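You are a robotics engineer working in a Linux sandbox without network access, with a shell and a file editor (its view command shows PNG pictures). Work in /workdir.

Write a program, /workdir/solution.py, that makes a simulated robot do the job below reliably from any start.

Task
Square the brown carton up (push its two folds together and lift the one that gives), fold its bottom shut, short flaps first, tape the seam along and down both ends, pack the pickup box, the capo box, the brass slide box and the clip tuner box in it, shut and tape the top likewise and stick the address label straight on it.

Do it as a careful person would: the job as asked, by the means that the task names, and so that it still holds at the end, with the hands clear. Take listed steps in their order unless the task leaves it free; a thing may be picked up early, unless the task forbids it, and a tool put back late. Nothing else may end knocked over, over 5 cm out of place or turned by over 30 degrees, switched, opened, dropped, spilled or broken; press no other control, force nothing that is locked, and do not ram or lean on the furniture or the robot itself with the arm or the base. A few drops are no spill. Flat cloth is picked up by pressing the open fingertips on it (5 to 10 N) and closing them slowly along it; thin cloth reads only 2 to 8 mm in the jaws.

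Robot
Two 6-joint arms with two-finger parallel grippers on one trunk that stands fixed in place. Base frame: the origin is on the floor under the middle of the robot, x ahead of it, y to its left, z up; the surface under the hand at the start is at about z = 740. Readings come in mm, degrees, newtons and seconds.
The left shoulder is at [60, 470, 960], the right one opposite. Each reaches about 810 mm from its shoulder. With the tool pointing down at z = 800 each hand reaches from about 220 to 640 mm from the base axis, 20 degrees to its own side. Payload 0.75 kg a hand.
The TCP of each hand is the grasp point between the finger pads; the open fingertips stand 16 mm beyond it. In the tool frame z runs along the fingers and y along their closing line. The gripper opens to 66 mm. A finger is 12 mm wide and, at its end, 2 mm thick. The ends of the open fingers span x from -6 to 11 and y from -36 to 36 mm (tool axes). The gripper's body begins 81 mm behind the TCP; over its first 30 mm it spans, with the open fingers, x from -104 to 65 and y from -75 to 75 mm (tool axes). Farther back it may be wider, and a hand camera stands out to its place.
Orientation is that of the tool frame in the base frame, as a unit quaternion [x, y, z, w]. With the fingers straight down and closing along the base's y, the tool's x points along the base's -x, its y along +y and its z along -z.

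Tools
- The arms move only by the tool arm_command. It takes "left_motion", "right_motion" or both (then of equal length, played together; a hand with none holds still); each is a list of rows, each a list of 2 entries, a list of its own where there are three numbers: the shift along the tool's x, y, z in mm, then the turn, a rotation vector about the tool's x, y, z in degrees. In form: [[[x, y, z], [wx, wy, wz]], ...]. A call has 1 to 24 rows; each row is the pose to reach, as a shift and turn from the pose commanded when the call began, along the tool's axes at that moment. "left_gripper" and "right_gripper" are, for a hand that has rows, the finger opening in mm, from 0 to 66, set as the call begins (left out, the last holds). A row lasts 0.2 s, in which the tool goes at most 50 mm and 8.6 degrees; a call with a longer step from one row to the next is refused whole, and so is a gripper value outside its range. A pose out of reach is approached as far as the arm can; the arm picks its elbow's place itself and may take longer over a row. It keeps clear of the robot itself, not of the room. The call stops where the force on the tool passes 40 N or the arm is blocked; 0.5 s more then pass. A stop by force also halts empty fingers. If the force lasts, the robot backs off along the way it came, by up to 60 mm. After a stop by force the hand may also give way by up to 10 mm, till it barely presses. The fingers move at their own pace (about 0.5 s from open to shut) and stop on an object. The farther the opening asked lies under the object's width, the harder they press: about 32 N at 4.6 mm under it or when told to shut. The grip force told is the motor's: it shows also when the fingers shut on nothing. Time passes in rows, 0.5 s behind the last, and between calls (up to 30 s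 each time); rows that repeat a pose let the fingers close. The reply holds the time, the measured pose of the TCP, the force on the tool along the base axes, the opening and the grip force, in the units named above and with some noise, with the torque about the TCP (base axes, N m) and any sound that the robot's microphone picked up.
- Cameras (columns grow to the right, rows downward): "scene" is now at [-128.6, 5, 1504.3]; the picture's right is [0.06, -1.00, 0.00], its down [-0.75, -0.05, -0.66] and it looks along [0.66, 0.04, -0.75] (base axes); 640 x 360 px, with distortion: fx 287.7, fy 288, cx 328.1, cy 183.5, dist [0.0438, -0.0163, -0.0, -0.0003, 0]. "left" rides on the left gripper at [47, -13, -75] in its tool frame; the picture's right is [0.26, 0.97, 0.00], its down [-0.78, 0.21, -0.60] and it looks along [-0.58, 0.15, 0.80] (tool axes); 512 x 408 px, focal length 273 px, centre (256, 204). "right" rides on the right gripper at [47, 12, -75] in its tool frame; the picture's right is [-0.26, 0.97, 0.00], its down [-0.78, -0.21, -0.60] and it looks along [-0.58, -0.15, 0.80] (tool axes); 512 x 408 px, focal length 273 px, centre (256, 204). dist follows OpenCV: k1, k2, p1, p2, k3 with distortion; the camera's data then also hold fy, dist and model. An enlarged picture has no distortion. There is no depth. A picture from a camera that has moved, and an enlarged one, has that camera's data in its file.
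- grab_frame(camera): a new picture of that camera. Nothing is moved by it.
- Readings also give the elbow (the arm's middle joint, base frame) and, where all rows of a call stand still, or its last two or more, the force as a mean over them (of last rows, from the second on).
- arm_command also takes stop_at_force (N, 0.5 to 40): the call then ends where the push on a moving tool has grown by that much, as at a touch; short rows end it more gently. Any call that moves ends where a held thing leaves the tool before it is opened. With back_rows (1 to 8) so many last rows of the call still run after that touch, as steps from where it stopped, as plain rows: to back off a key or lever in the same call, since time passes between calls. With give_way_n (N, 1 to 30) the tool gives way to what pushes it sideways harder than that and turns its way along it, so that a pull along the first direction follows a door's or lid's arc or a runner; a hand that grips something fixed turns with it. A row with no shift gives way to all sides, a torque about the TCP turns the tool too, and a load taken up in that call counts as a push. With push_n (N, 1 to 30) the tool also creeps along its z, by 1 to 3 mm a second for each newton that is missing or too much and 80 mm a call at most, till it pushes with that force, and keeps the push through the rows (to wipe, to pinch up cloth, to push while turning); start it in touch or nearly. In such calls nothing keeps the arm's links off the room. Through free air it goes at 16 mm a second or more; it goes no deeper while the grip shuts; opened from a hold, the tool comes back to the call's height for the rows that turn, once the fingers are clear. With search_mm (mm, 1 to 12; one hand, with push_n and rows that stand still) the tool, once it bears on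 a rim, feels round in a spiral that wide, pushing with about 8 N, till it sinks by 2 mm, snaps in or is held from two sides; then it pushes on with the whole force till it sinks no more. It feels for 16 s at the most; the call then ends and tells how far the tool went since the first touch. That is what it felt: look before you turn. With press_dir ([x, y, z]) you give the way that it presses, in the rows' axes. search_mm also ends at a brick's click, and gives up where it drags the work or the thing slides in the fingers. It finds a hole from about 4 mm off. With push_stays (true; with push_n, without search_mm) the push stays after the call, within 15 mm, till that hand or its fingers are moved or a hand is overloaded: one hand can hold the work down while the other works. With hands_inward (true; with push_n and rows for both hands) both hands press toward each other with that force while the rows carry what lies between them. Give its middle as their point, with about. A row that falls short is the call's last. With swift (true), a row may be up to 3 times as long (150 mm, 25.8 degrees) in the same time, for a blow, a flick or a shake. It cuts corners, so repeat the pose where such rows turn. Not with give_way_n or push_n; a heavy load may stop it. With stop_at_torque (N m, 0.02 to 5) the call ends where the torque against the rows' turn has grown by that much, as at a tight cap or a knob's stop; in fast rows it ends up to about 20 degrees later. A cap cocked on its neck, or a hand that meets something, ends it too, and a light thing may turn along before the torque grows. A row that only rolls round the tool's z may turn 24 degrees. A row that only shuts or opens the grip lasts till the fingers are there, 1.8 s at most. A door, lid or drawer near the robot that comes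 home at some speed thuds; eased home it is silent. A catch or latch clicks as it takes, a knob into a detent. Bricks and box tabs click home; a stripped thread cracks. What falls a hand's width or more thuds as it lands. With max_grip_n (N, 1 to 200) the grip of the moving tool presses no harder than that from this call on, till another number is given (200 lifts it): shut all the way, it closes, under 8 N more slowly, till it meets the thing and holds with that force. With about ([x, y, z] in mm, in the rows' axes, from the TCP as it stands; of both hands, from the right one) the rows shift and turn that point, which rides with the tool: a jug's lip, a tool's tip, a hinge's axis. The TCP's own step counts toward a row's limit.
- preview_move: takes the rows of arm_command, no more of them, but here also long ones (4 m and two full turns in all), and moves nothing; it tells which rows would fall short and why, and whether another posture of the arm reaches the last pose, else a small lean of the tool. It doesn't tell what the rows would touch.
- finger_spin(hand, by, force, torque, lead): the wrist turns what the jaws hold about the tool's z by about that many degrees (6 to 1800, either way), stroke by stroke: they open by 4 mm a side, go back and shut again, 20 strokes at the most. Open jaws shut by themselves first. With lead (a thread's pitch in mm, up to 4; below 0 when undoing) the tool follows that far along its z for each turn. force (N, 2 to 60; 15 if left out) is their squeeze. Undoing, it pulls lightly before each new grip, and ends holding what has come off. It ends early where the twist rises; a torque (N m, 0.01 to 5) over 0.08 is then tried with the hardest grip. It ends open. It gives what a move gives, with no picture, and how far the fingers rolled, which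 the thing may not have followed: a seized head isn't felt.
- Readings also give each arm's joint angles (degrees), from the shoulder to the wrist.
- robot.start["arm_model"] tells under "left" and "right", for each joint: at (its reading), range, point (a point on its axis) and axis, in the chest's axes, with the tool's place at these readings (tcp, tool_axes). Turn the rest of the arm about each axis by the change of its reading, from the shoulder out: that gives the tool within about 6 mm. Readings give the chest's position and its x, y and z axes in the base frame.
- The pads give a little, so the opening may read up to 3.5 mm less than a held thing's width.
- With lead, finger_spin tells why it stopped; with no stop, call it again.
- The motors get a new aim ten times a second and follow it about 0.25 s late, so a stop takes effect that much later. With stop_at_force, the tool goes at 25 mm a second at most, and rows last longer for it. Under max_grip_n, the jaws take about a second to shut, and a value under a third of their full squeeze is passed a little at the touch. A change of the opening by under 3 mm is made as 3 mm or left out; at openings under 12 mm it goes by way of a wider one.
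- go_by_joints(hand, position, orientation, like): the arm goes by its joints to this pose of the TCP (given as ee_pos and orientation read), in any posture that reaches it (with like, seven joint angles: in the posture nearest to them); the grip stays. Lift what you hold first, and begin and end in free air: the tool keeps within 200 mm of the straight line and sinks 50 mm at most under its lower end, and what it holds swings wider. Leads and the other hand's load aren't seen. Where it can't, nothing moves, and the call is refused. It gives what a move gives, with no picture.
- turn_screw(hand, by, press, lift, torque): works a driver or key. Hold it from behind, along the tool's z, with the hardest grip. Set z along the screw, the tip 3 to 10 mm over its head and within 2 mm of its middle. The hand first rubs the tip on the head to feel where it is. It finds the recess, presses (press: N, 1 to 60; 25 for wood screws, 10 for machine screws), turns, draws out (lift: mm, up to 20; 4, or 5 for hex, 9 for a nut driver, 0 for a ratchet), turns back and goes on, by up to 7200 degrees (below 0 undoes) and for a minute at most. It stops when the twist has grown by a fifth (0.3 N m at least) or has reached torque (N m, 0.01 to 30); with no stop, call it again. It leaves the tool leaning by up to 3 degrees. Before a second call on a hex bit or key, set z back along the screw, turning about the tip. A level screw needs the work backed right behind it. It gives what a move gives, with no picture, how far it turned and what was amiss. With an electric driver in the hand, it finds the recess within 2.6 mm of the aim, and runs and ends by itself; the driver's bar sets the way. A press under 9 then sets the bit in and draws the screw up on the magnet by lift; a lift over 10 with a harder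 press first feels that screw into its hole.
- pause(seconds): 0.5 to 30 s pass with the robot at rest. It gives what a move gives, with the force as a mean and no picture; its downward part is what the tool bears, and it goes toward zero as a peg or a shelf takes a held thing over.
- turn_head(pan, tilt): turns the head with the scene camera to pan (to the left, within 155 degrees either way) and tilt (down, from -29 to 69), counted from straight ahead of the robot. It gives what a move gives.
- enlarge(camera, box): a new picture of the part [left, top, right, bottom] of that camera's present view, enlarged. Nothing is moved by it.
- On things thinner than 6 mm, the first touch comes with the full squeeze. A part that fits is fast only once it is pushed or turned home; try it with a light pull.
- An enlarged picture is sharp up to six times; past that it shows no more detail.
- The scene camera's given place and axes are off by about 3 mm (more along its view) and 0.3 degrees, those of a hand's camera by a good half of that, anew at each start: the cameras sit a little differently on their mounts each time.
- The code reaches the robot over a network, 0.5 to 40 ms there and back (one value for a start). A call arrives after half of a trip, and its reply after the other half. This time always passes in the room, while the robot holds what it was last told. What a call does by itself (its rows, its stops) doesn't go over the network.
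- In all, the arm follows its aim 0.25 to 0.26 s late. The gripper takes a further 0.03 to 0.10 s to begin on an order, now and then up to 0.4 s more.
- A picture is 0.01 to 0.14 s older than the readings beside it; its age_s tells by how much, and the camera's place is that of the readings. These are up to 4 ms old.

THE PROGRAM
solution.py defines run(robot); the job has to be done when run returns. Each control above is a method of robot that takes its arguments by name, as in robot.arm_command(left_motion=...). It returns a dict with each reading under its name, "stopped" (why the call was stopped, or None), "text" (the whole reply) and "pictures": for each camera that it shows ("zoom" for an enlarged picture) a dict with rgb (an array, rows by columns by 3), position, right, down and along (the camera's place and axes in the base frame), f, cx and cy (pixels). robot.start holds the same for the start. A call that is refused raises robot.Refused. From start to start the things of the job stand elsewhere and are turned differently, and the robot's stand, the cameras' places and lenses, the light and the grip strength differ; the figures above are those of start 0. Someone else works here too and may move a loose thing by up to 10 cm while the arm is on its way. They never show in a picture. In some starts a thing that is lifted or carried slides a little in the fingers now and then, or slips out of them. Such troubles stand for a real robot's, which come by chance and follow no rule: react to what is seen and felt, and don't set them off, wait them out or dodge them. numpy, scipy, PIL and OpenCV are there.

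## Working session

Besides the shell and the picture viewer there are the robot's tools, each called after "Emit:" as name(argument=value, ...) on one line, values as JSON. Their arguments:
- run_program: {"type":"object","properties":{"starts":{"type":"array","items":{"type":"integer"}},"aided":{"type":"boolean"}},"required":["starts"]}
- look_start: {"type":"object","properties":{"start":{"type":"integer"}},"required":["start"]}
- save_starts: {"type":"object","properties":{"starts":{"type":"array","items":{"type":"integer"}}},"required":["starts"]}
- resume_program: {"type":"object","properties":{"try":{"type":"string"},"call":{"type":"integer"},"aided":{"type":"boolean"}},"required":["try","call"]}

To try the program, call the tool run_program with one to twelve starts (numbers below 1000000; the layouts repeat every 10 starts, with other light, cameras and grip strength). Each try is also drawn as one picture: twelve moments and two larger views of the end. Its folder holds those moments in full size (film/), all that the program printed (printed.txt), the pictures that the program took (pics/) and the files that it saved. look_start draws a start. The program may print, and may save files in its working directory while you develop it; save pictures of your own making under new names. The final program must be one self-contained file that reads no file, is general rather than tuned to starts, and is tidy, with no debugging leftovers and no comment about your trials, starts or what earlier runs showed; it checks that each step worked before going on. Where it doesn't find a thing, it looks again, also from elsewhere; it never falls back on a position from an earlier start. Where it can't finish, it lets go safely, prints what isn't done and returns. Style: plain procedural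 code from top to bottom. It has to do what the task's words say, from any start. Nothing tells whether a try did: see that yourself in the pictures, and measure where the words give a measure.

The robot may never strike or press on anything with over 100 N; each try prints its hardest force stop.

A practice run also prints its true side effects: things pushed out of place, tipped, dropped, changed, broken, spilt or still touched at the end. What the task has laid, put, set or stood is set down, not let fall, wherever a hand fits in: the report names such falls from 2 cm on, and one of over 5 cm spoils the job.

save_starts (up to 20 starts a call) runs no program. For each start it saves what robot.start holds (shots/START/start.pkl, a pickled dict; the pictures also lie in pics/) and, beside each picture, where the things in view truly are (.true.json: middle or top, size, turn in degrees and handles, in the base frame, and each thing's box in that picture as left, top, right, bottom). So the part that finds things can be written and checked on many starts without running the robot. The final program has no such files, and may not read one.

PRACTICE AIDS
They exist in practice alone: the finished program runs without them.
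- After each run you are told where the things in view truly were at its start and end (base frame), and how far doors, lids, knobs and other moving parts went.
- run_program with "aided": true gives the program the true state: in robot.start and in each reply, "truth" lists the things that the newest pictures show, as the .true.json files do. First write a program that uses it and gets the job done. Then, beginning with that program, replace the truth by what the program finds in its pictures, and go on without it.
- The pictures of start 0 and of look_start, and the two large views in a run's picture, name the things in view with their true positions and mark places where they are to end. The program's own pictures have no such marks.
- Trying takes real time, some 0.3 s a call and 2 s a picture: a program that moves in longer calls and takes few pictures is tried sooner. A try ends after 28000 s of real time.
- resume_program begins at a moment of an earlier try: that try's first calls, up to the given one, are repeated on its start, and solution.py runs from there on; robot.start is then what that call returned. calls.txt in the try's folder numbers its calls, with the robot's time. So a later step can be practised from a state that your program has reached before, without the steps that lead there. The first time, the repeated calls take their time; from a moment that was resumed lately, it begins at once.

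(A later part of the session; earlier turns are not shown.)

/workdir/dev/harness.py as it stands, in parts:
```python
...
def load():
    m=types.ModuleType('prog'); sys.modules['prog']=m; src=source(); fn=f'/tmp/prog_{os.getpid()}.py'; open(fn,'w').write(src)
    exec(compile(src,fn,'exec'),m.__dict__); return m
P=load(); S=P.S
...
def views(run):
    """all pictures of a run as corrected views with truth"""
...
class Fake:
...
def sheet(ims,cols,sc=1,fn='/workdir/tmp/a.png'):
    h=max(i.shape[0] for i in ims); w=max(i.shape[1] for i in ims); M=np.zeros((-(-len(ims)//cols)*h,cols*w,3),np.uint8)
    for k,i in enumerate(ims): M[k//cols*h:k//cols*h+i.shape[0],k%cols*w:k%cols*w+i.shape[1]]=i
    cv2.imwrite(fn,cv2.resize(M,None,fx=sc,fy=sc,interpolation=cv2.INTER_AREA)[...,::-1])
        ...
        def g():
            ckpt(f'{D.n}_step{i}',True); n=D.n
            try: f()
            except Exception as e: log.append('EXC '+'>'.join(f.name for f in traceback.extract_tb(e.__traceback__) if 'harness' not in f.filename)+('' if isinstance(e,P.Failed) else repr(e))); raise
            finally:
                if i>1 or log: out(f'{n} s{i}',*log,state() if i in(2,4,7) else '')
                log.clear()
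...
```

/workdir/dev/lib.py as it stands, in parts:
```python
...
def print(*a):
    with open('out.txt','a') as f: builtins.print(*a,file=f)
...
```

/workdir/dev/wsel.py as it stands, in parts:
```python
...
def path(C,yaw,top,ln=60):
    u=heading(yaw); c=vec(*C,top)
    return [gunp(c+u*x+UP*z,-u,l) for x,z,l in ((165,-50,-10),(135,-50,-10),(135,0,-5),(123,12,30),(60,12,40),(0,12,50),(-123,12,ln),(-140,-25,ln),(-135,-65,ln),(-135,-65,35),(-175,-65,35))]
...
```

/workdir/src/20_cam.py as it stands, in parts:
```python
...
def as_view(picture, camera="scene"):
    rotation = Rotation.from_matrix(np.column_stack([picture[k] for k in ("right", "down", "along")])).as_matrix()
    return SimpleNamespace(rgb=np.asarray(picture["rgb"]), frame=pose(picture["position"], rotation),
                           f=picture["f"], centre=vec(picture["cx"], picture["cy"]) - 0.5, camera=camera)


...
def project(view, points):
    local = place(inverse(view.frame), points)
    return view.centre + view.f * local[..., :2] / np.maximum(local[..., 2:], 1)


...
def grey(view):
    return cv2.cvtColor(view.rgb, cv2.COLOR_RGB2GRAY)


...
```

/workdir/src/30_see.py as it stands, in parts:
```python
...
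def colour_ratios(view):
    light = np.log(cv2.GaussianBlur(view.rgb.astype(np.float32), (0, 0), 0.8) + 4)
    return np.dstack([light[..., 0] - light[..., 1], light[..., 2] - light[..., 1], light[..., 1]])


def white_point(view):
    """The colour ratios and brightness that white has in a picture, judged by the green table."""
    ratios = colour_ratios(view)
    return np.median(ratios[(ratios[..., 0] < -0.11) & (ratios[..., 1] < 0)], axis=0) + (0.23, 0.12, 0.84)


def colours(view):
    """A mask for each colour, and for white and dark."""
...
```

```bash
cd /workdir && cat dev/harness.py | head -220
```

```text
"""dev harness: loads src/*.py as one module P, wraps the robot, checkpoints"""
import sys,os,glob,pickle,types,builtins,traceback,time
import numpy as np, cv2
np.set_printoptions(precision=1,suppress=True,linewidth=170)
def source(): return ''.join(open(f).read() for f in sorted(glob.glob('/workdir/src/*.py')))
def load():
    m=types.ModuleType('prog'); sys.modules['prog']=m; src=source(); fn=f'/tmp/prog_{os.getpid()}.py'; open(fn,'w').write(src)
    exec(compile(src,fn,'exec'),m.__dict__); return m
P=load(); S=P.S
def out(*a):
    with open('out.txt','a') as f: builtins.print(*a,file=f)
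P.print=out
class D: n=0; truth={}; last={}; pics=[]; tag=''
class Proxy:
    def __init__(s,r): s._r=r; s.start=r.start; s.Refused=r.Refused
    def __getattr__(s,name):
        def f(**k):
            D.n+=1
            r=getattr(s._r,name)(**k)
            if r.get('stopped'): out(f'  [{D.n}] STOP',r['stopped'].replace('the force on the tool passed its limit ','').replace(' (the readings are from after the stop)','').replace('; the commanded pose is now the measured one',''))
            for key in r:
                if 'out of reach' in key or key=='heard' and set(r[key].replace(',','').split())-{'rip','snap'}: out(f'  [{D.n}]',key,':',r[key])
            if 'truth' in r and r['pictures']:
                D.last={t['name'].replace('brown carton ',''):t for t in r['truth']}; D.truth.update(D.last)
            if r['pictures']:
                with open('views.pkl','ab') as fh: pickle.dump(dict(n=D.n,tag=D.tag,png={k:cv2.imencode('.png',np.asarray(v['rgb']))[1] for k,v in r['pictures'].items()},truth=D.last if 'truth' in r else None,pic={k:{a:b for a,b in v.items() if a!='rgb'} for k,v in r['pictures'].items()},head_error=getattr(S,'head_error',None),joints=dict(getattr(S,'joints',{})),cam_error=P.camera_error(k['camera'],P.read_joints(k['camera'])) if k.get('camera') in getattr(S,'mount_error',{}) else np.eye(4)),fh)
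            return r
        return f
def ckpt(name,quiet=False):
    d={k:v for k,v in vars(S).items() if k!='robot'}; d['reading']={k:v for k,v in d['reading'].items() if k!='pictures'}
    pickle.dump(dict(S=d,n=D.n,truth=D.truth),open(f'ck_{name}.pkl','wb')); quiet or out(f'CKPT {name} {D.n} t={S.reading["time_s"]}')
def restore(path,robot=None):
    d=pickle.load(open('/workdir/runs/'+path,'rb')); vars(S).update(d['S']); D.n=d['n']; D.truth=d['truth']; S.robot=robot
    if 'gun_home' not in d['S'] or 'gun_place' in d['S']: S.gun_home=None if S.gun is not None else S.gun_home
    if 'backdrop' in d['S'] and 'backdrop_masks' not in d['S']:
        lk=P.look; P.look=lambda p,h:S.backdrop; P.note_backdrop(); P.look=lk
    if hasattr(S,'white') and not isinstance(S.white,dict):
        n=int(path.split('/')[0].split('start')[1]); st=pickle.load(open(f'/workdir/shots/{n}/start.pkl','rb')) if os.path.exists(f'/workdir/shots/{n}') else None
        S.white={'scene':S.white,**{h:P.white_point(P.as_view(st['pictures'][h])) if st else S.white for h in P.HANDS}}
        for v in (S.head,getattr(S,'backdrop',S.head)): v.camera='scene'
def main(robot,body,ck=None):
    robot=Proxy(robot)
    try:
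        if ck: restore(ck,robot)
        else: P.begin(robot)
        body()
    except Exception as e: out(repr(e),[f'{f.name}:{f.line[:60]}' for f in traceback.extract_tb(e.__traceback__) if 'harness' not in f.filename][-4:])
def flaps():
    t=D.last; c=t.get('brown carton',{})
    out('   T',' '.join(f"{''.join(w[0] for w in k.split())}={v['now']:.0f}" for k,v in t.items() if 'now' in v and abs(v['now'])>1.5 and k not in('back wall',)),'|',c.get('centre'),c.get('yaw'),c.get('tilt'),*[v for k,v in t.items() if 'tape' in k and 'gun' not in k])
def rep(tag='',hs=('left','right')):
    s=f'[{D.n}] {tag}'
    for h in hs:
        a,b=P.actual(h),P.aim(h); s+=f" | {h[0]} {a[:3,3]} e{a[:3,3]-b[:3,3]} r{P.turn_vector(a[:3,:3]@b[:3,:3].T)} gap{P.gap_of(h)}"
    out(s)
def views(run):
    """all pictures of a run as corrected views with truth"""
    from PIL import Image
    res=[]; files=sorted(glob.glob(f'/workdir/runs/{run}/pics/*.png'),key=lambda f:int(os.path.basename(f).split('_')[0])); files=[f for f in files if not os.path.basename(f).startswith('000')]
    with open(f'/workdir/runs/{run}/views.pkl','rb') as f:
        while 1:
            try: d=pickle.load(f)
            except EOFError: return res
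            for k,p in d['pic'].items():
                rgb=cv2.imdecode(d['png'][k],1) if 'png' in d else np.array(Image.open(files.pop(0)).convert('RGB'))
                v=P.corrected(P.as_view(dict(p,rgb=rgb),'scene' if k=='zoom' else k),d['head_error'] if k in('zoom','scene') else d.get('cam_error',np.eye(4)))
                v.n,v.tag,v.truth,v.kind,v.joints=d['n'],d['tag'],d['truth'],k,d['joints']; res.append(v)
class Fake:
    """ideal robot for dry runs of motions"""
    class Refused(Exception): pass
    def __init__(s,start): s.start=start; s.r={k:v for k,v in start.items() if k!='truth'}; s.r['pictures']={}; s.rows=0
    def put(s,h,T):
        q0=np.array(s.r[h+'_joint angles'])[P.READ_JOINTS]; q=P.joints_for(h,S.base[h]@T,q0)
        assert q is not None,'fake: out of reach'
        if abs(q-q0).max()>30: builtins.print('!! jump',h,q0,q,D.n)
        if ((q<P.LIMITS[0]+.2)|(q>P.LIMITS[1]-.2)).any(): builtins.print('!! limit',h,q,D.n)
        s.r[h+'_joint angles']=np.insert(q,2,0).tolist(); s.r[h+'_ee_pos']=T[:3,3].tolist(); s.r[h+'_orientation']=P.Rotation.from_matrix(T[:3,:3]).as_quat().tolist()
    def arm_command(s,**k):
        for h in P.HANDS:
            last=S.sent[h]
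            if h+'_gripper' in k: s.r[h+'_finger_gap']=k[h+'_gripper']
            for d,w in k.get(h+'_motion',[]):
                T=S.sent[h]@P.pose(d,P.turn(np.array(w))); c=P.inverse(last)@T; last=T; s.rows+=1
                if np.linalg.norm(c[:3,3])>50 or np.linalg.norm(P.turn_vector(c[:3,:3]))>8.6: builtins.print('!! row too long',h,D.n)
                s.put(h,T)
        return dict(s.r)
    def go_by_joints(s,hand,position,orientation,like): s.put(hand,P.pose(position,P.Rotation.from_quat(orientation).as_matrix())); return dict(s.r)
    def turn_head(s,**k): return dict(s.r)
    def pause(s,**k): return dict(s.r)
    def grab_frame(s,camera): return dict(s.r,pictures={camera:pickle.load(open('/workdir/shots/0/start.pkl','rb'))['pictures'][camera]})
    def enlarge(s,**k): return dict(s.r,pictures={'zoom':s.grab_frame('scene')['pictures']['scene']})

PAL=dict(table=(40,80,50),green=(0,255,0),blue=(0,80,255),red=(255,0,0),brown=(200,160,110),orange=(255,120,0),yellow=(255,255,0),white=(255,255,255),dark=(70,70,70))
def seg(v):
    im=np.zeros_like(v.rgb); im[:]=(120,0,120)
    for k,m in P.colours(v).items(): im[m]=PAL[k]
    return im
def draw(v,faces,col=(0,255,255),im=None,k=1):
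    if im is None: im=cv2.resize(v.rgb,None,fx=k,fy=k,interpolation=cv2.INTER_CUBIC)
    cv2.polylines(im,list(np.round(((P.project(v,faces)+.5)*k-.5)*16).astype(np.int32)),True,col,1,cv2.LINE_AA,4); return im
def sheet(ims,cols,sc=1,fn='/workdir/tmp/a.png'):
    h=max(i.shape[0] for i in ims); w=max(i.shape[1] for i in ims); M=np.zeros((-(-len(ims)//cols)*h,cols*w,3),np.uint8)
    for k,i in enumerate(ims): M[k//cols*h:k//cols*h+i.shape[0],k%cols*w:k%cols*w+i.shape[1]]=i
    cv2.imwrite(fn,cv2.resize(M,None,fx=sc,fy=sc,interpolation=cv2.INTER_AREA)[...,::-1])
def away(): S.robot.turn_head(pan=150,tilt=-25)
def replay(V):
    """make look() return the saved view whose centre is nearest to the point"""
    def look(p,h):
        return min(V,key=lambda v:np.linalg.norm(P.project(v,p)-(320,179))+300*abs(np.log(358*P.place(P.inverse(v.frame),p)[2]/v.f/h)))
    P.look=look
def brief(x):
    if isinstance(x,np.ndarray) and x.shape==(4,4): return f'({x[0,3]:.0f},{x[1,3]:.0f},{x[2,3]:.0f}|{P.bearing(x[:,0]):.1f})'
    if isinstance(x,(tuple,list)) and len(x) and any(x[-1] is y for y in P.STAGES): return '..'
    if isinstance(x,list) and len(x) and isinstance(x[0],tuple): return f'<{len(x)}>'
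    if isinstance(x,(tuple,list)): return '['+' '.join(map(brief,x[:6]))+']'
    if isinstance(x,np.ndarray): return str(x) if x.size<7 else '..'
    if isinstance(x,float): return f'{x:.2f}'
    return '..' if isinstance(x,types.SimpleNamespace) or callable(x) or isinstance(x,types.GeneratorType) else str(x)
def spy(*names,after=None,pic=None):
    for name in names:
        def w(*a,_f=getattr(P,name),_n=name,**k):
            ckpt(f'{D.n}_{_n}',True)
            r=_f(*a,**k); out(f'[{D.n}] {_n}',*map(brief,a),'->',brief(r))
            if after: after()
            return r
        setattr(P,name,w)
def peek(p=None,h=420):
    D.tag='peek'; P.look(P.vec(S.work[0,3],-40,860) if p is None else P.vec(*p),h); D.tag=''; flaps()
def steps(*names):
    for n in names:
        f,*a=n if isinstance(n,tuple) else (n,)
        getattr(P,f)(*a); ckpt(f+''.join(str(int(x)) for x in a))
pr=builtins.print
def trace(p=None,h=420,names=('move',),hands=True):
    """picture + truth after every move"""
    for name in names:
        def w(*a,_f=getattr(P,name),**k):
            r=_f(*a,**k); hs=[x for x in P.HANDS if k.get(x) is not None]
            fr=[f for f in traceback.extract_stack() if 'prog_' in f.filename or 'solution' in f.filename]
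            if hs: out(f'[{D.n}] {fr[-1].name}',*[f'{x[0]}{P.actual(x)[:3,3]} lag{P.lag(x)} r{P.turn_vector(P.actual(x)[:3,:3]@P.aim(x)[:3,:3].T).round()}' for x in hs]); peek(p,h)
            return r
        setattr(P,name,w)
def fest(h):
    """force that the tool exerts, from the joints' lag"""
    q=P.read_joints(h)+S.offset[h]; qs=P.joints_for(h,S.base[h]@S.sent[h],P.read_joints(h))-P.read_joints(h)
    l0=P.spring_lead(h,q,np.zeros(3))[0]; A=np.column_stack([P.spring_lead(h,q,e)[0]-l0 for e in np.eye(3)])
    return np.linalg.lstsq(A,qs-l0,rcond=None)[0]

def gunlog(top):
    G=P.inverse(top)@P.gun_pose(); out('      roller',G[:3,3],'lean',round(np.degrees(np.arctan2(G[0,0],-G[2,0]))),'gap',P.gap_of('right'),'F',fest('right')@top[:3,:3],'L',P.place(P.inverse(top),P.fingertips('left')),fest('left')@top[:3,:3],D.last.get('brown carton',{}).get('centre'))
def farlook(rim):
    top=P.see_carton(rim,[P.SHUT])[0]; eye=P.place(top,(P.END+110,-150,40)); cam=P.pose(eye,P.axes(P.place(top,(P.END,0,-35))-eye,-P.UP))
    q=max((P.joints_for('right',cam@P.pose(0,P.turn(P.UP,r))@P.inverse(S.mount['right'])) for r in (0,90,-90,180)),key=lambda q:min(P.joint_margin('right',q),10)+(q is not None and min(P.room_for('right',[q]),30)))
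    P.travel('right',q,66); D.tag='peek'; P.hand_look('right'); D.tag=''

def state():
    t=D.last; c=t.get('brown carton',{})
    return ' '.join(f"{''.join(w[0] for w in k.split())}={v['now']:.0f}" for k,v in t.items() if 'now' in v and abs(v['now'])>2.5 and abs(v['now']-90)>2.5 and k not in('back wall',))+f" @{np.array(c.get('centre',[0,0])[:2]).astype(int)} {c.get('yaw')}"
def whole(robot,ck=None,first=0,last=99,names=('drag_flat','slide_gun','open_tube','carry_box','sway_tube','shift_carton','steer_carton','fold_short_flap','fold_long_flap','hold_shut','take_gun','start_tape','end_tape','is_taped','turn_over','take_label','label_error'),gaze=True):
    """the real run(), with a checkpoint per step and per named function"""
    robot=Proxy(robot); log=[]
    for name in names:
        def w(*a,_f=getattr(P,name),_n=name,**k):
            n=D.n; ckpt(f'{n}_{_n}',True)
            try: r=_f(*a,**k)
            except Exception: log.append(f'{n}:{_n}!'); raise
            x=[str(v) for v in a if isinstance(v,(str,int))][:2]
            log.append(f"{n}:{_n.replace('fold_','').replace('_flap','').replace('carry_box','')}{'('+x[0][:6]+')' if x else ''}"+('='+brief(r) if _n in('open_tube','is_taped','label_error') else '')); return r
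        setattr(P,name,w)
    roll=P.roll
    def wroll(top,*st,**k):
        r=roll(top,*st,**k)
        if len(st)==1 and st[0][0]==P.WALL and len(st[0])==4:
            import json; a=P.roller_place(top)-(P.WALL,0,-P.TAPE_DOWN); log.append(f'press{a} F{fest("right")@top[:3,0]:.1f}')
        return r
    P.roll=wroll
    lb=P.lower_box
    def wlb(hand,tool,h):
        r=lb(hand,tool,h)
        if r>9: log.append(f'LOW{r:.0f} lag{P.lag(hand)}'); D.tag='peek'; P.look(tool[:3,3],350); P.hand_look(hand); D.tag=''
        return r
    P.lower_box=wlb
    def wrapped(i,name,f):
        def g():
            ckpt(f'{D.n}_step{i}',True); n=D.n
            try: f()
            except Exception as e: log.append('EXC '+'>'.join(f.name for f in traceback.extract_tb(e.__traceback__) if 'harness' not in f.filename)+('' if isinstance(e,P.Failed) else repr(e))); raise
            finally:
                if i>1 or log: out(f'{n} s{i}',*log,state() if i in(2,4,7) else '')
                log.clear()
        return name,g
    P.STEPS=tuple(wrapped(i,*s) for i,s in enumerate(P.STEPS))[first:last+1]
    if ck: restore(ck,robot); P.begin=lambda r:None
    try: P.run(robot)
    except Exception as e: out('CRASH',repr(e))
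    ckpt(f'{D.n}_end',True)
    if gaze: away()
```

```bash
cd /workdir && cat > tmp/v.py <<'E'
import sys; sys.path.insert(0,'/workdir/dev')
from harness import *
ims=[]
for r in ('124_start321','124_start325'):
    for v in views(r):
        if v.tag=='peek': ims.append(v.rgb); print(r,v.n,v.kind)
sheet(ims,2,0.8)
E
python tmp/v.py; sed -n 1,3p runs/124_start337/calls.txt | cut -c1-250; awk -F'[ .:]' '$1>=448 && $1<=502' runs/124_start337/calls.txt | cut -c1-140; cat runs/124_start321/printed.txt | head
```

```text
124_start321 445 zoom
124_start321 447 right
124_start321 535 zoom
124_start321 537 right
124_start325 475 zoom
124_start325 477 right
1 0.8 s go_by_joints
2 1.5 s go_by_joints
3 3.2 s arm_command
448 887.6 s arm_command
449 889.1 s arm_command
450 892.1 s arm_command
451 896.9 s arm_command
452 897.6 s arm_command
453 897.6 s enlarge
454 897.7 s enlarge
455 897.9 s enlarge
456 898.8 s enlarge
457 901.4 s arm_command
458 902.2 s arm_command
459 903.2 s pause
460 903.2 s grab_frame
461 904.2 s arm_command
462 905.2 s pause
463 905.3 s grab_frame
464 906.6 s arm_command
465 908.0 s arm_command
466 909.9 s arm_command
467 911.5 s arm_command
468 914.9 s arm_command
469 916.2 s arm_command
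470 916.9 s arm_command
471 917.7 s arm_command
472 918.4 s arm_command
473 919.1 s arm_command
474 921.3 s arm_command
475 922.9 s arm_command
476 923.6 s arm_command
477 926.4 s arm_command
478 926.4 s enlarge
479 926.4 s enlarge
480 926.6 s enlarge
481 930.7 s arm_command
482 931.4 s arm_command
483 932.4 s pause
484 932.5 s grab_frame
485 933.4 s arm_command
486 934.5 s pause
487 934.5 s grab_frame
488 935.9 s arm_command
489 937.0 s arm_command
490 938.6 s arm_command
491 940.1 s arm_command
492 945.7 s arm_command
493 949.8 s arm_command
494 951.1 s arm_command
495 952.5 s arm_command
496 953.8 s arm_command
497 955.0 s arm_command
498 955.7 s arm_command
499 956.5 s arm_command
500 957.2 s arm_command
501 959.6 s arm_command
502 962.5 s arm_command
numpy/_core/fromnumeric.py:3860: RuntimeWarning: Mean of empty slice.
  return _methods._mean(a, axis=axis, dtype=dtype,
numpy/_core/_methods.py:136: RuntimeWarning: invalid value encountered in divide
  ret = um.true_divide(
```

View /workdir/tmp/a.png

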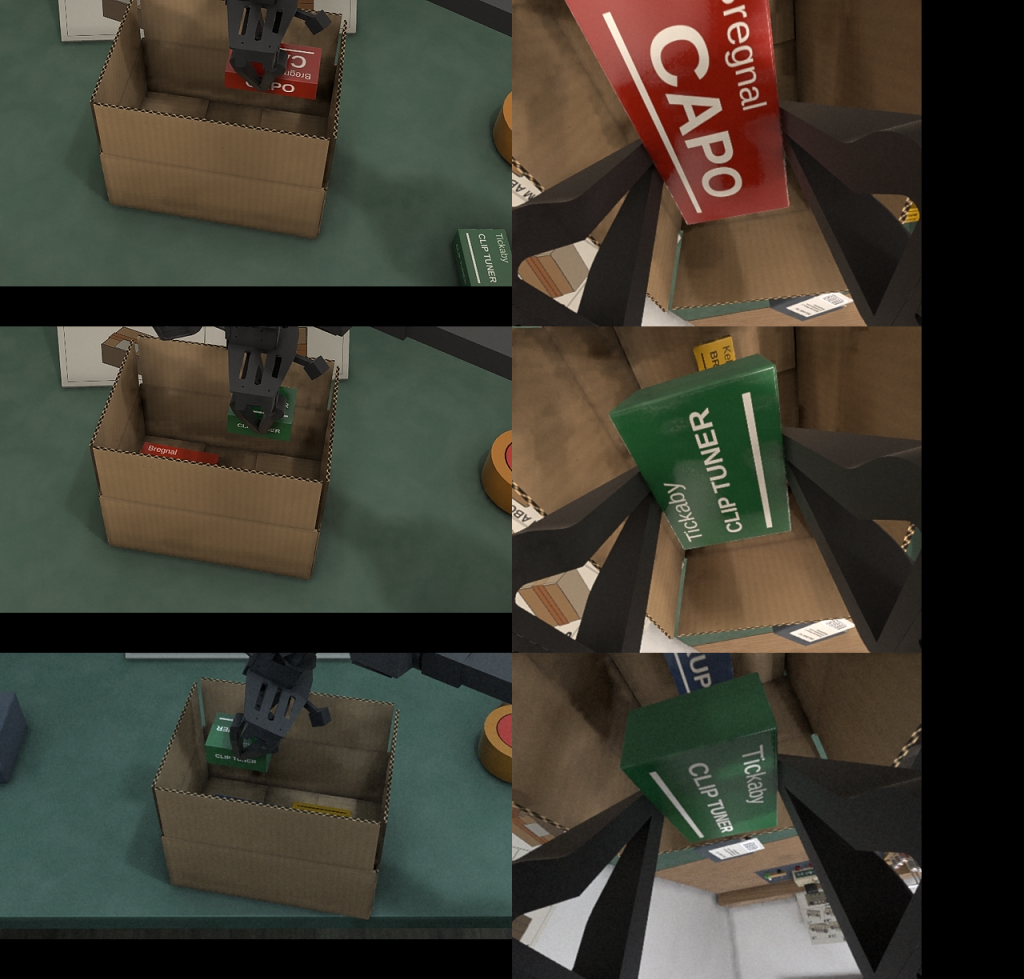

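```bash
cd /workdir && cat > tmp/v.py <<'E'
import sys; sys.path.insert(0,'/workdir/dev')
from harness import *
import warnings
for f in sorted(glob.glob('runs/12[0-4]_start*/ck_*step2.pkl'))+sorted(glob.glob('runs/11[0-9]_start*/ck_*step2.pkl')):
    d=pickle.load(open(f,'rb'))['S']
    if isinstance(d['white'],dict): print(f.split('/')[1],*[f"{k[0]} {np.round(v*100)}" for k,v in d['white'].items()])
E
python tmp/v.py | sort -t_ -k2 -u; ls runs/124_start321/pics | head -5; ls shots
```

```text
110_start122 l [  1.  -4. 541.] r [  3.  -3. 554.] s [ -1.  -2. 538.]
110_start123 l [  2.  -2. 568.] r [ -3.  -2. 564.] s [ -6.  -0. 538.]
110_start124 l [  6.  -9. 564.] r [  3.  -8. 574.] s [  4.  -9. 557.]
110_start125 l [ -1.  -6. 554.] r [  3.  -8. 579.] s [  0.  -7. 558.]
110_start126 l [  3.  -3. 571.] r [  1.  -2. 579.] s [ -0.   1. 551.]
110_start127 l [  5.  -1. 547.] r [-18.   9. 561.] s [  2.  -3. 530.]
110_start128 l [  1.  -1. 561.] r [  0.   0. 557.] s [ -2.  -0. 539.]
110_start129 l [ 11.  -9. 535.] r [  4.  -3. 544.] s [  3.  -5. 539.]
110_start132 l [  1.  -7. 559.] r [  6.  -8. 566.] s [  2.  -7. 531.]
110_start138 l [  5.  -7. 546.] r [  8.  -8. 563.] s [  5.  -7. 529.]
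112_start200 l [  4.  -4. 547.] r [  3.  -4. 549.] s [  1.  -5. 537.]
112_start201 l [ -2.   2. 550.] r [ -0.   1. 553.] s [  3.  -2. 542.]
112_start202 l [  1.  -3. 562.] r [ -1.  -0. 558.] s [  3.  -5. 560.]
112_start203 l [  1.   0. 547.] r [  1.  -2. 543.] s [  2.  -0. 536.]
112_start204 l [  3.  -3. 552.] r [  5.  -5. 569.] s [  2.  -4. 547.]
112_start205 l [  4.  -3. 539.] r [  6.  -3. 551.] s [  3.  -3. 543.]
112_start206 l [  1.  -3. 573.] r [  3.  -3. 558.] s [  2.  -4. 568.]
112_start207 l [ -5.   2. 539.] r [ -4.   1. 547.] s [ -5.  -1. 540.]
112_start208 l [  5.  -5. 561.] r [  3.  -4. 551.] s [  6.  -7. 548.]
112_start209 l [  4.  -4. 565.] r [  5.  -7. 579.] s [  6.  -9. 562.]
119_start305 l [ -2.   2. 525.] r [ -1.   0. 545.] s [ -1.   0. 542.]
119_start306 l [  1.  -5. 549.] r [ -1.  -2. 552.] s [  1.  -5. 544.]
119_start310 l [  6.  -9. 565.] r [  7.  -8. 574.] s [  4.  -8. 548.]
119_start311 l [  3.  -3. 564.] r [  2.  -3. 554.] s [ -1.  -4. 527.]
119_start312 l [  7.  -6. 530.] r [  9. -10. 557.] s [  8.  -9. 533.]
119_start313 l [ -0.  -1. 551.] r [ -3.   2. 550.] s [ -5.  -3. 553.]
119_start314 l [  4.  -4. 564.] r [  7.  -7. 556.] s [ -1.  -0. 542.]
119_start315 l [-12.   4. 543.] r [  4.  -4. 564.] s [  2.  -5. 554.]
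119_start316 l [  1.  -4. 556.] r [  8.  -8. 541.] s [  1.  -4. 541.]
119_start317 l [  5.  -5. 550.] r [  4.  -4. 553.] s [  3.  -4. 538.]
119_start318 l [  3.  -6. 538.] r [  2.  -4. 535.] s [  4.  -6. 531.]
119_start319 l [ 10.  -7. 538.] r [  5.  -5. 553.] s [  7.  -8. 548.]
124_start320 l [  5. -11. 565.] r [  4.  -8. 561.] s [  3. -10. 548.]
124_start321 l [nan nan nan] r [  7.  -6. 554.] s [  3.  -4. 533.]
124_start322 l [  2.  -4. 566.] r [  3.  -3. 574.] s [  0.  -4. 531.]
124_start323 l [  6. -12. 538.] r [  8. -13. 568.] s [  4. -11. 549.]
124_start324 l [ -6.   1. 543.] r [  1.  -2. 547.] s [ -1.  -2. 528.]
124_start325 l [  2.   1. 550.] r [  1.   2. 558.] s [ -9.   5. 544.]
124_start326 l [  4.  -5. 571.] r [ 11. -12. 582.] s [  4.  -8. 553.]
124_start327 l [  2.  -5. 568.] r [  4.  -6. 556.] s [  5.  -6. 561.]
124_start328 l [ -1.  -4. 547.] r [ -0.  -2. 558.] s [ -1.  -3. 542.]
124_start329 l [  8.  -4. 576.] r [  3.  -6. 539.] s [  5.  -4. 539.]
124_start335 l [  2.  -5. 548.] r [  2.  -2. 561.] s [  4.  -6. 546.]
124_start337 l [  5.  -8. 552.] r [  4.  -7. 560.] s [  2.  -8. 546.]
000_left.json
000_left.png
000_right.json
000_right.png
000_scene.json
0
1
2
3
4
5
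6
7
8
9
```

```bash
cd /workdir && cat > tmp/v.py <<'E'
import sys; sys.path.insert(0,'/workdir/dev')
from harness import *
from PIL import Image
ims=[np.array(Image.open(f'runs/{r}/pics/000_{h}.png').convert('RGB')) for r,h in (('124_start321','left'),('110_start127','right'),('119_start315','left'),('124_start326','right'),('110_start129','left'),('124_start325','scene'))]
sheet(ims,3,0.6)
E
python tmp/v.py
```

```text
(no output)
```

View /workdir/tmp/a.png

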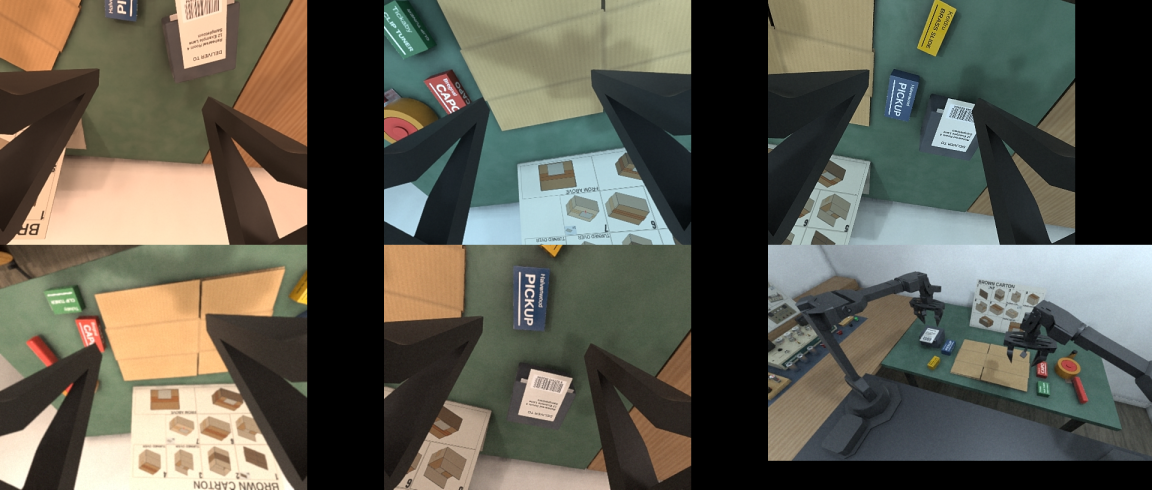

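Emit:
save_starts(starts=[500,501,502,503,504,505,506,507,508,509,510,511,512,513,514,515,516,517,518,519])

```text
shots/500: start.pkl, pics/000_scene.true.json, pics/000_right.true.json, pics/000_left.true.json
shots/501: start.pkl, pics/000_scene.true.json, pics/000_right.true.json, pics/000_left.true.json
shots/502: start.pkl, pics/000_scene.true.json, pics/000_right.true.json, pics/000_left.true.json
shots/503: start.pkl, pics/000_scene.true.json, pics/000_right.true.json, pics/000_left.true.json
shots/504: start.pkl, pics/000_scene.true.json, pics/000_right.true.json, pics/000_left.true.json
shots/505: start.pkl, pics/000_scene.true.json, pics/000_right.true.json, pics/000_left.true.json
shots/506: start.pkl, pics/000_scene.true.json, pics/000_right.true.json, pics/000_left.true.json
shots/507: start.pkl, pics/000_scene.true.json, pics/000_right.true.json, pics/000_left.true.json
shots/508: start.pkl, pics/000_scene.true.json, pics/000_right.true.json, pics/000_left.true.json
shots/509: start.pkl, pics/000_scene.true.json, pics/000_right.true.json, pics/000_left.true.json
shots/510: start.pkl, pics/000_scene.true.json, pics/000_right.true.json, pics/000_left.true.json
shots/511: start.pkl, pics/000_scene.true.json, pics/000_right.true.json, pics/000_left.true.json
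shots/512: start.pkl, pics/000_scene.true.json, pics/000_right.true.json, pics/000_left.true.json
shots/513: start.pkl, pics/000_scene.true.json, pics/000_right.true.json, pics/000_left.true.json
shots/514: start.pkl, pics/000_scene.true.json, pics/000_right.true.json, pics/000_left.true.json
shots/515: start.pkl, pics/000_scene.true.json, pics/000_right.true.json, pics/000_left.true.json
shots/516: start.pkl, pics/000_scene.true.json, pics/000_right.true.json, pics/000_left.true.json
shots/517: start.pkl, pics/000_scene.true.json, pics/000_right.true.json, pics/000_left.true.json
shots/518: start.pkl, pics/000_scene.true.json, pics/000_right.true.json, pics/000_left.true.json
shots/519: start.pkl, pics/000_scene.true.json, pics/000_right.true.json, pics/000_left.true.json
```

Emit:
save_starts(starts=[520,521,522,523,524,525,526,527,528,529,530,531,532,533,534,535,536,537,538,539])

```text
shots/520: start.pkl, pics/000_scene.true.json, pics/000_right.true.json, pics/000_left.true.json
shots/521: start.pkl, pics/000_scene.true.json, pics/000_right.true.json, pics/000_left.true.json
shots/522: start.pkl, pics/000_scene.true.json, pics/000_right.true.json, pics/000_left.true.json
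shots/523: start.pkl, pics/000_scene.true.json, pics/000_right.true.json, pics/000_left.true.json
shots/524: start.pkl, pics/000_scene.true.json, pics/000_right.true.json, pics/000_left.true.json
shots/525: start.pkl, pics/000_scene.true.json, pics/000_right.true.json, pics/000_left.true.json
shots/526: start.pkl, pics/000_scene.true.json, pics/000_right.true.json, pics/000_left.true.json
shots/527: start.pkl, pics/000_scene.true.json, pics/000_right.true.json, pics/000_left.true.json
shots/528: start.pkl, pics/000_scene.true.json, pics/000_right.true.json, pics/000_left.true.json
shots/529: start.pkl, pics/000_scene.true.json, pics/000_right.true.json, pics/000_left.true.json
shots/530: start.pkl, pics/000_scene.true.json, pics/000_right.true.json, pics/000_left.true.json
shots/531: start.pkl, pics/000_scene.true.json, pics/000_right.true.json, pics/000_left.true.json
shots/532: start.pkl, pics/000_scene.true.json, pics/000_right.true.json, pics/000_left.true.json
shots/533: start.pkl, pics/000_scene.true.json, pics/000_right.true.json, pics/000_left.true.json
shots/534: start.pkl, pics/000_scene.true.json, pics/000_right.true.json, pics/000_left.true.json
shots/535: start.pkl, pics/000_scene.true.json, pics/000_right.true.json, pics/000_left.true.json
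shots/536: start.pkl, pics/000_scene.true.json, pics/000_right.true.json, pics/000_left.true.json
shots/537: start.pkl, pics/000_scene.true.json, pics/000_right.true.json, pics/000_left.true.json
shots/538: start.pkl, pics/000_scene.true.json, pics/000_right.true.json, pics/000_left.true.json
shots/539: start.pkl, pics/000_scene.true.json, pics/000_right.true.json, pics/000_left.true.json
```

Emit:
save_starts(starts=[540,541,542,543,544,545,546,547,548,549,550,551,552,553,554,555,556,557,558,559])

```text
shots/540: start.pkl, pics/000_scene.true.json, pics/000_right.true.json, pics/000_left.true.json
shots/541: start.pkl, pics/000_scene.true.json, pics/000_right.true.json, pics/000_left.true.json
shots/542: start.pkl, pics/000_scene.true.json, pics/000_right.true.json, pics/000_left.true.json
shots/543: start.pkl, pics/000_scene.true.json, pics/000_right.true.json, pics/000_left.true.json
shots/544: start.pkl, pics/000_scene.true.json, pics/000_right.true.json, pics/000_left.true.json
shots/545: start.pkl, pics/000_scene.true.json, pics/000_right.true.json, pics/000_left.true.json
shots/546: start.pkl, pics/000_scene.true.json, pics/000_right.true.json, pics/000_left.true.json
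shots/547: start.pkl, pics/000_scene.true.json, pics/000_right.true.json, pics/000_left.true.json
shots/548: start.pkl, pics/000_scene.true.json, pics/000_right.true.json, pics/000_left.true.json
shots/549: start.pkl, pics/000_scene.true.json, pics/000_right.true.json, pics/000_left.true.json
shots/550: start.pkl, pics/000_scene.true.json, pics/000_right.true.json, pics/000_left.true.json
shots/551: start.pkl, pics/000_scene.true.json, pics/000_right.true.json, pics/000_left.true.json
shots/552: start.pkl, pics/000_scene.true.json, pics/000_right.true.json, pics/000_left.true.json
shots/553: start.pkl, pics/000_scene.true.json, pics/000_right.true.json, pics/000_left.true.json
shots/554: start.pkl, pics/000_scene.true.json, pics/000_right.true.json, pics/000_left.true.json
shots/555: start.pkl, pics/000_scene.true.json, pics/000_right.true.json, pics/000_left.true.json
shots/556: start.pkl, pics/000_scene.true.json, pics/000_right.true.json, pics/000_left.true.json
shots/557: start.pkl, pics/000_scene.true.json, pics/000_right.true.json, pics/000_left.true.json
shots/558: start.pkl, pics/000_scene.true.json, pics/000_right.true.json, pics/000_left.true.json
shots/559: start.pkl, pics/000_scene.true.json, pics/000_right.true.json, pics/000_left.true.json
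```

Emit:
save_starts(starts=[560,561,562,563,564,565,566,567,568,569,570,571,572,573,574,575,576,577,578,579])

```text
shots/560: start.pkl, pics/000_scene.true.json, pics/000_right.true.json, pics/000_left.true.json
shots/561: start.pkl, pics/000_scene.true.json, pics/000_right.true.json, pics/000_left.true.json
shots/562: start.pkl, pics/000_scene.true.json, pics/000_right.true.json, pics/000_left.true.json
shots/563: start.pkl, pics/000_scene.true.json, pics/000_right.true.json, pics/000_left.true.json
shots/564: start.pkl, pics/000_scene.true.json, pics/000_right.true.json, pics/000_left.true.json
shots/565: start.pkl, pics/000_scene.true.json, pics/000_right.true.json, pics/000_left.true.json
shots/566: start.pkl, pics/000_scene.true.json, pics/000_right.true.json, pics/000_left.true.json
shots/567: start.pkl, pics/000_scene.true.json, pics/000_right.true.json, pics/000_left.true.json
shots/568: start.pkl, pics/000_scene.true.json, pics/000_right.true.json, pics/000_left.true.json
shots/569: start.pkl, pics/000_scene.true.json, pics/000_right.true.json, pics/000_left.true.json
shots/570: start.pkl, pics/000_scene.true.json, pics/000_right.true.json, pics/000_left.true.json
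shots/571: start.pkl, pics/000_scene.true.json, pics/000_right.true.json, pics/000_left.true.json
shots/572: start.pkl, pics/000_scene.true.json, pics/000_right.true.json, pics/000_left.true.json
shots/573: start.pkl, pics/000_scene.true.json, pics/000_right.true.json, pics/000_left.true.json
shots/574: start.pkl, pics/000_scene.true.json, pics/000_right.true.json, pics/000_left.true.json
shots/575: start.pkl, pics/000_scene.true.json, pics/000_right.true.json, pics/000_left.true.json
shots/576: start.pkl, pics/000_scene.true.json, pics/000_right.true.json, pics/000_left.true.json
shots/577: start.pkl, pics/000_scene.true.json, pics/000_right.true.json, pics/000_left.true.json
shots/578: start.pkl, pics/000_scene.true.json, pics/000_right.true.json, pics/000_left.true.json
shots/579: start.pkl, pics/000_scene.true.json, pics/000_right.true.json, pics/000_left.true.json
```

Emit:
save_starts(starts=[580,581,582,583,584,585,586,587,588,589,590,591,592,593,594,595,596,597,598,599])

```text
shots/580: start.pkl, pics/000_scene.true.json, pics/000_right.true.json, pics/000_left.true.json
shots/581: start.pkl, pics/000_scene.true.json, pics/000_right.true.json, pics/000_left.true.json
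shots/582: start.pkl, pics/000_scene.true.json, pics/000_right.true.json, pics/000_left.true.json
shots/583: start.pkl, pics/000_scene.true.json, pics/000_right.true.json, pics/000_left.true.json
shots/584: start.pkl, pics/000_scene.true.json, pics/000_right.true.json, pics/000_left.true.json
shots/585: start.pkl, pics/000_scene.true.json, pics/000_right.true.json, pics/000_left.true.json
shots/586: start.pkl, pics/000_scene.true.json, pics/000_right.true.json, pics/000_left.true.json
shots/587: start.pkl, pics/000_scene.true.json, pics/000_right.true.json, pics/000_left.true.json
shots/588: start.pkl, pics/000_scene.true.json, pics/000_right.true.json, pics/000_left.true.json
shots/589: start.pkl, pics/000_scene.true.json, pics/000_right.true.json, pics/000_left.true.json
shots/590: start.pkl, pics/000_scene.true.json, pics/000_right.true.json, pics/000_left.true.json
shots/591: start.pkl, pics/000_scene.true.json, pics/000_right.true.json, pics/000_left.true.json
shots/592: start.pkl, pics/000_scene.true.json, pics/000_right.true.json, pics/000_left.true.json
shots/593: start.pkl, pics/000_scene.true.json, pics/000_right.true.json, pics/000_left.true.json
shots/594: start.pkl, pics/000_scene.true.json, pics/000_right.true.json, pics/000_left.true.json
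shots/595: start.pkl, pics/000_scene.true.json, pics/000_right.true.json, pics/000_left.true.json
shots/596: start.pkl, pics/000_scene.true.json, pics/000_right.true.json, pics/000_left.true.json
shots/597: start.pkl, pics/000_scene.true.json, pics/000_right.true.json, pics/000_left.true.json
shots/598: start.pkl, pics/000_scene.true.json, pics/000_right.true.json, pics/000_left.true.json
shots/599: start.pkl, pics/000_scene.true.json, pics/000_right.true.json, pics/000_left.true.json
```

```bash
cd /workdir && cat > tmp/v.py <<'E'
import sys,warnings; sys.path.insert(0,'/workdir/dev'); warnings.simplefilter('ignore')
from harness import *
def new(view,pc=10):
    r=P.colour_ratios(view)
    return np.median(r[np.abs(r[...,0]-np.percentile(r[...,0],pc))<0.05],axis=0)+(0.23,0.12,0.84)
rows=[]
for n in range(500,600):
    st=pickle.load(open(f'shots/{n}/start.pkl','rb'))
    for k in ('scene','left','right'):
        v=P.as_view(st['pictures'][k],k)
        if k=='scene':
            c=P.project(v,P.vec(480,0,740)).astype(int); v.rgb=v.rgb[max(c[1]-70,0):c[1]+70,c[0]-170:c[0]+170]
        o,w=P.white_point(v),new(v); S.white={k:w}
        m=P.colours(v); g=P.grey(v).astype(np.float32)
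        t=cv2.erode(m['table'].astype(np.uint8),np.ones((5,5)))>0
        noise=np.std((g-cv2.GaussianBlur(g,(0,0),1.5))[t])/g[t].mean()*100
        sharp=np.percentile(np.abs(cv2.Laplacian(cv2.GaussianBlur(g,(0,0),.6),-1)),99.5)/g[t].mean()*100
        rows.append((n,k,o*100,w*100,m['table'].mean(),noise,sharp))
pickle.dump(rows,open('tmp/rows.pkl','wb'))
for k in ('scene','left','right'):
    R=[r for r in rows if r[1]==k]
    print(k,'differ:',[(r[0],np.round(r[2]),np.round(r[3])) for r in R if not np.abs(r[2]-r[3])[:2].max()<2.5][:12])
    for name,f in (('r',lambda r:r[3][0]),('b',lambda r:r[3][1]),('L',lambda r:r[3][2]),('share',lambda r:r[4]*100),('noise',lambda r:r[5]*10),('sharp',lambda r:r[6])):
        Q=sorted(R,key=f); print('  ',name,[(r[0],round(float(f(r)))) for r in Q[:4]],round(float(f(Q[50]))),[(r[0],round(float(f(r)))) for r in Q[-4:]])
E
python tmp/v.py
```

```text
scene differ: []
   r [(512, -5), (545, -4), (552, -4), (502, -4)] 2 [(577, 9), (516, 9), (546, 10), (595, 12)]
   b [(546, -13), (595, -13), (577, -12), (582, -10)] -5 [(510, 2), (571, 2), (547, 3), (511, 4)]
   L [(583, 523), (595, 526), (577, 526), (551, 528)] 550 [(507, 569), (513, 571), (558, 572), (598, 573)]
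   share [(551, 29), (541, 29), (520, 29), (545, 29)] 37 [(553, 47), (506, 48), (559, 48), (583, 51)]
   noise [(501, 14), (561, 15), (568, 15), (517, 15)] 35 [(509, 50), (533, 52), (555, 55), (510, 55)]
   sharp [(513, 50), (500, 52), (576, 52), (539, 53)] 75 [(581, 98), (572, 99), (562, 103), (587, 104)]
left differ: []
   r [(560, -7), (545, -5), (510, -5), (540, -5)] 2 [(537, 9), (546, 11), (550, 11), (583, 12)]
   b [(550, -14), (546, -13), (576, -11), (537, -11)] -4 [(505, 3), (545, 3), (510, 6), (553, 6)]
   L [(526, 519), (535, 521), (558, 526), (588, 535)] 554 [(574, 574), (598, 574), (554, 575), (503, 591)]
   share [(531, 24), (590, 24), (578, 26), (576, 26)] 31 [(514, 40), (593, 41), (509, 44), (594, 45)]
   noise [(569, 7), (594, 8), (568, 8), (522, 8)] 14 [(578, 22), (572, 23), (597, 23), (508, 24)]
   sharp [(500, 34), (587, 36), (503, 36), (530, 37)] 76 [(586, 142), (558, 145), (545, 148), (521, 167)]
right differ: [(527, array([  1., -28., 557.]), array([ 21., -10., 549.]))]
   r [(599, -6), (523, -5), (510, -4), (541, -3)] 3 [(526, 10), (578, 10), (546, 11), (527, 21)]
   b [(546, -14), (573, -11), (526, -11), (520, -10)] -5 [(587, 2), (599, 2), (553, 3), (510, 5)]
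   L [(565, 462), (502, 535), (551, 538), (554, 540)] 558 [(550, 576), (552, 578), (574, 583), (596, 584)]
   share [(558, 13), (528, 14), (538, 14), (598, 14)] 20 [(585, 27), (515, 28), (535, 28), (505, 28)]
   noise [(544, 11), (532, 12), (516, 12), (587, 13)] 19 [(565, 29), (588, 29), (551, 30), (595, 30)]
   sharp [(575, 22), (545, 30), (527, 31), (507, 31)] 60 [(532, 125), (578, 128), (556, 137), (591, 140)]
```

```bash
cd /workdir && cat > tmp/v.py <<'E'
import sys,warnings; sys.path.insert(0,'/workdir/dev'); warnings.simplefilter('ignore')
from harness import *
def new(view,pc=10):
    r=P.colour_ratios(view)
    return np.median(r[np.abs(r[...,0]-np.percentile(r[...,0],pc))<0.05],axis=0)+(0.23,0.12,0.84)
for r,h in (('124_start321','left'),('124_start321','right'),('119_start315','left')):
    print(r,h,[(v.n,*[int(x) for x in new(v)*100]) for v in views(r) if v.kind==h])
ims=[np.asarray(pickle.load(open(f'shots/{n}/start.pkl','rb'))['pictures'][k]['rgb']) for n,k in ((527,'right'),(565,'right'),(575,'right'),(503,'left'),(526,'left'),(595,'scene'))]
sheet(ims,3,0.6)
E
python tmp/v.py
```

```text
124_start321 left [(12, 26, -5, 633), (15, 25, -18, 548), (19, 24, -19, 544), (22, 24, -19, 539), (25, 26, -18, 539), (28, 25, -18, 548), (31, 26, -16, 551), (96, 25, -19, 525), (99, 25, -18, 534), (388, 25, -18, 530), (391, 25, -17, 538), (406, 25, -19, 532), (409, 25, -18, 538), (495, 28, -17, 527), (499, 27, -17, 519)]
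124_start321 right [(35, 7, -6, 539), (38, 6, -6, 547), (42, 6, -6, 537), (45, 6, -5, 549), (48, 6, -6, 539), (51, 7, -6, 536), (54, 6, -6, 537), (121, 8, -5, 542), (124, 8, -5, 536), (146, 9, -5, 530), (149, 8, -6, 531), (356, 8, -6, 537), (434, 7, -6, 527), (437, 7, -5, 535), (447, 33, 2, 445), (467, 9, -4, 553), (470, 9, -4, 539), (524, 8, -5, 541), (527, 8, -6, 538), (537, -8, -23, 530), (556, 8, -6, 536), (559, 8, -5, 549), (701, 9, -4, 538)]
119_start315 left [(12, -12, 2, 548), (15, -12, 3, 543), (19, -12, 3, 540), (22, -9, 4, 547), (25, -12, 3, 534), (28, -12, 3, 533), (31, -6, 5, 536), (97, -11, 4, 532), (100, -12, 4, 523), (149, -8, 5, 540), (152, -8, 5, 532), (391, -8, 5, 544), (394, -9, 5, 544), (447, -12, 3, 525), (450, -12, 3, 523)]
```

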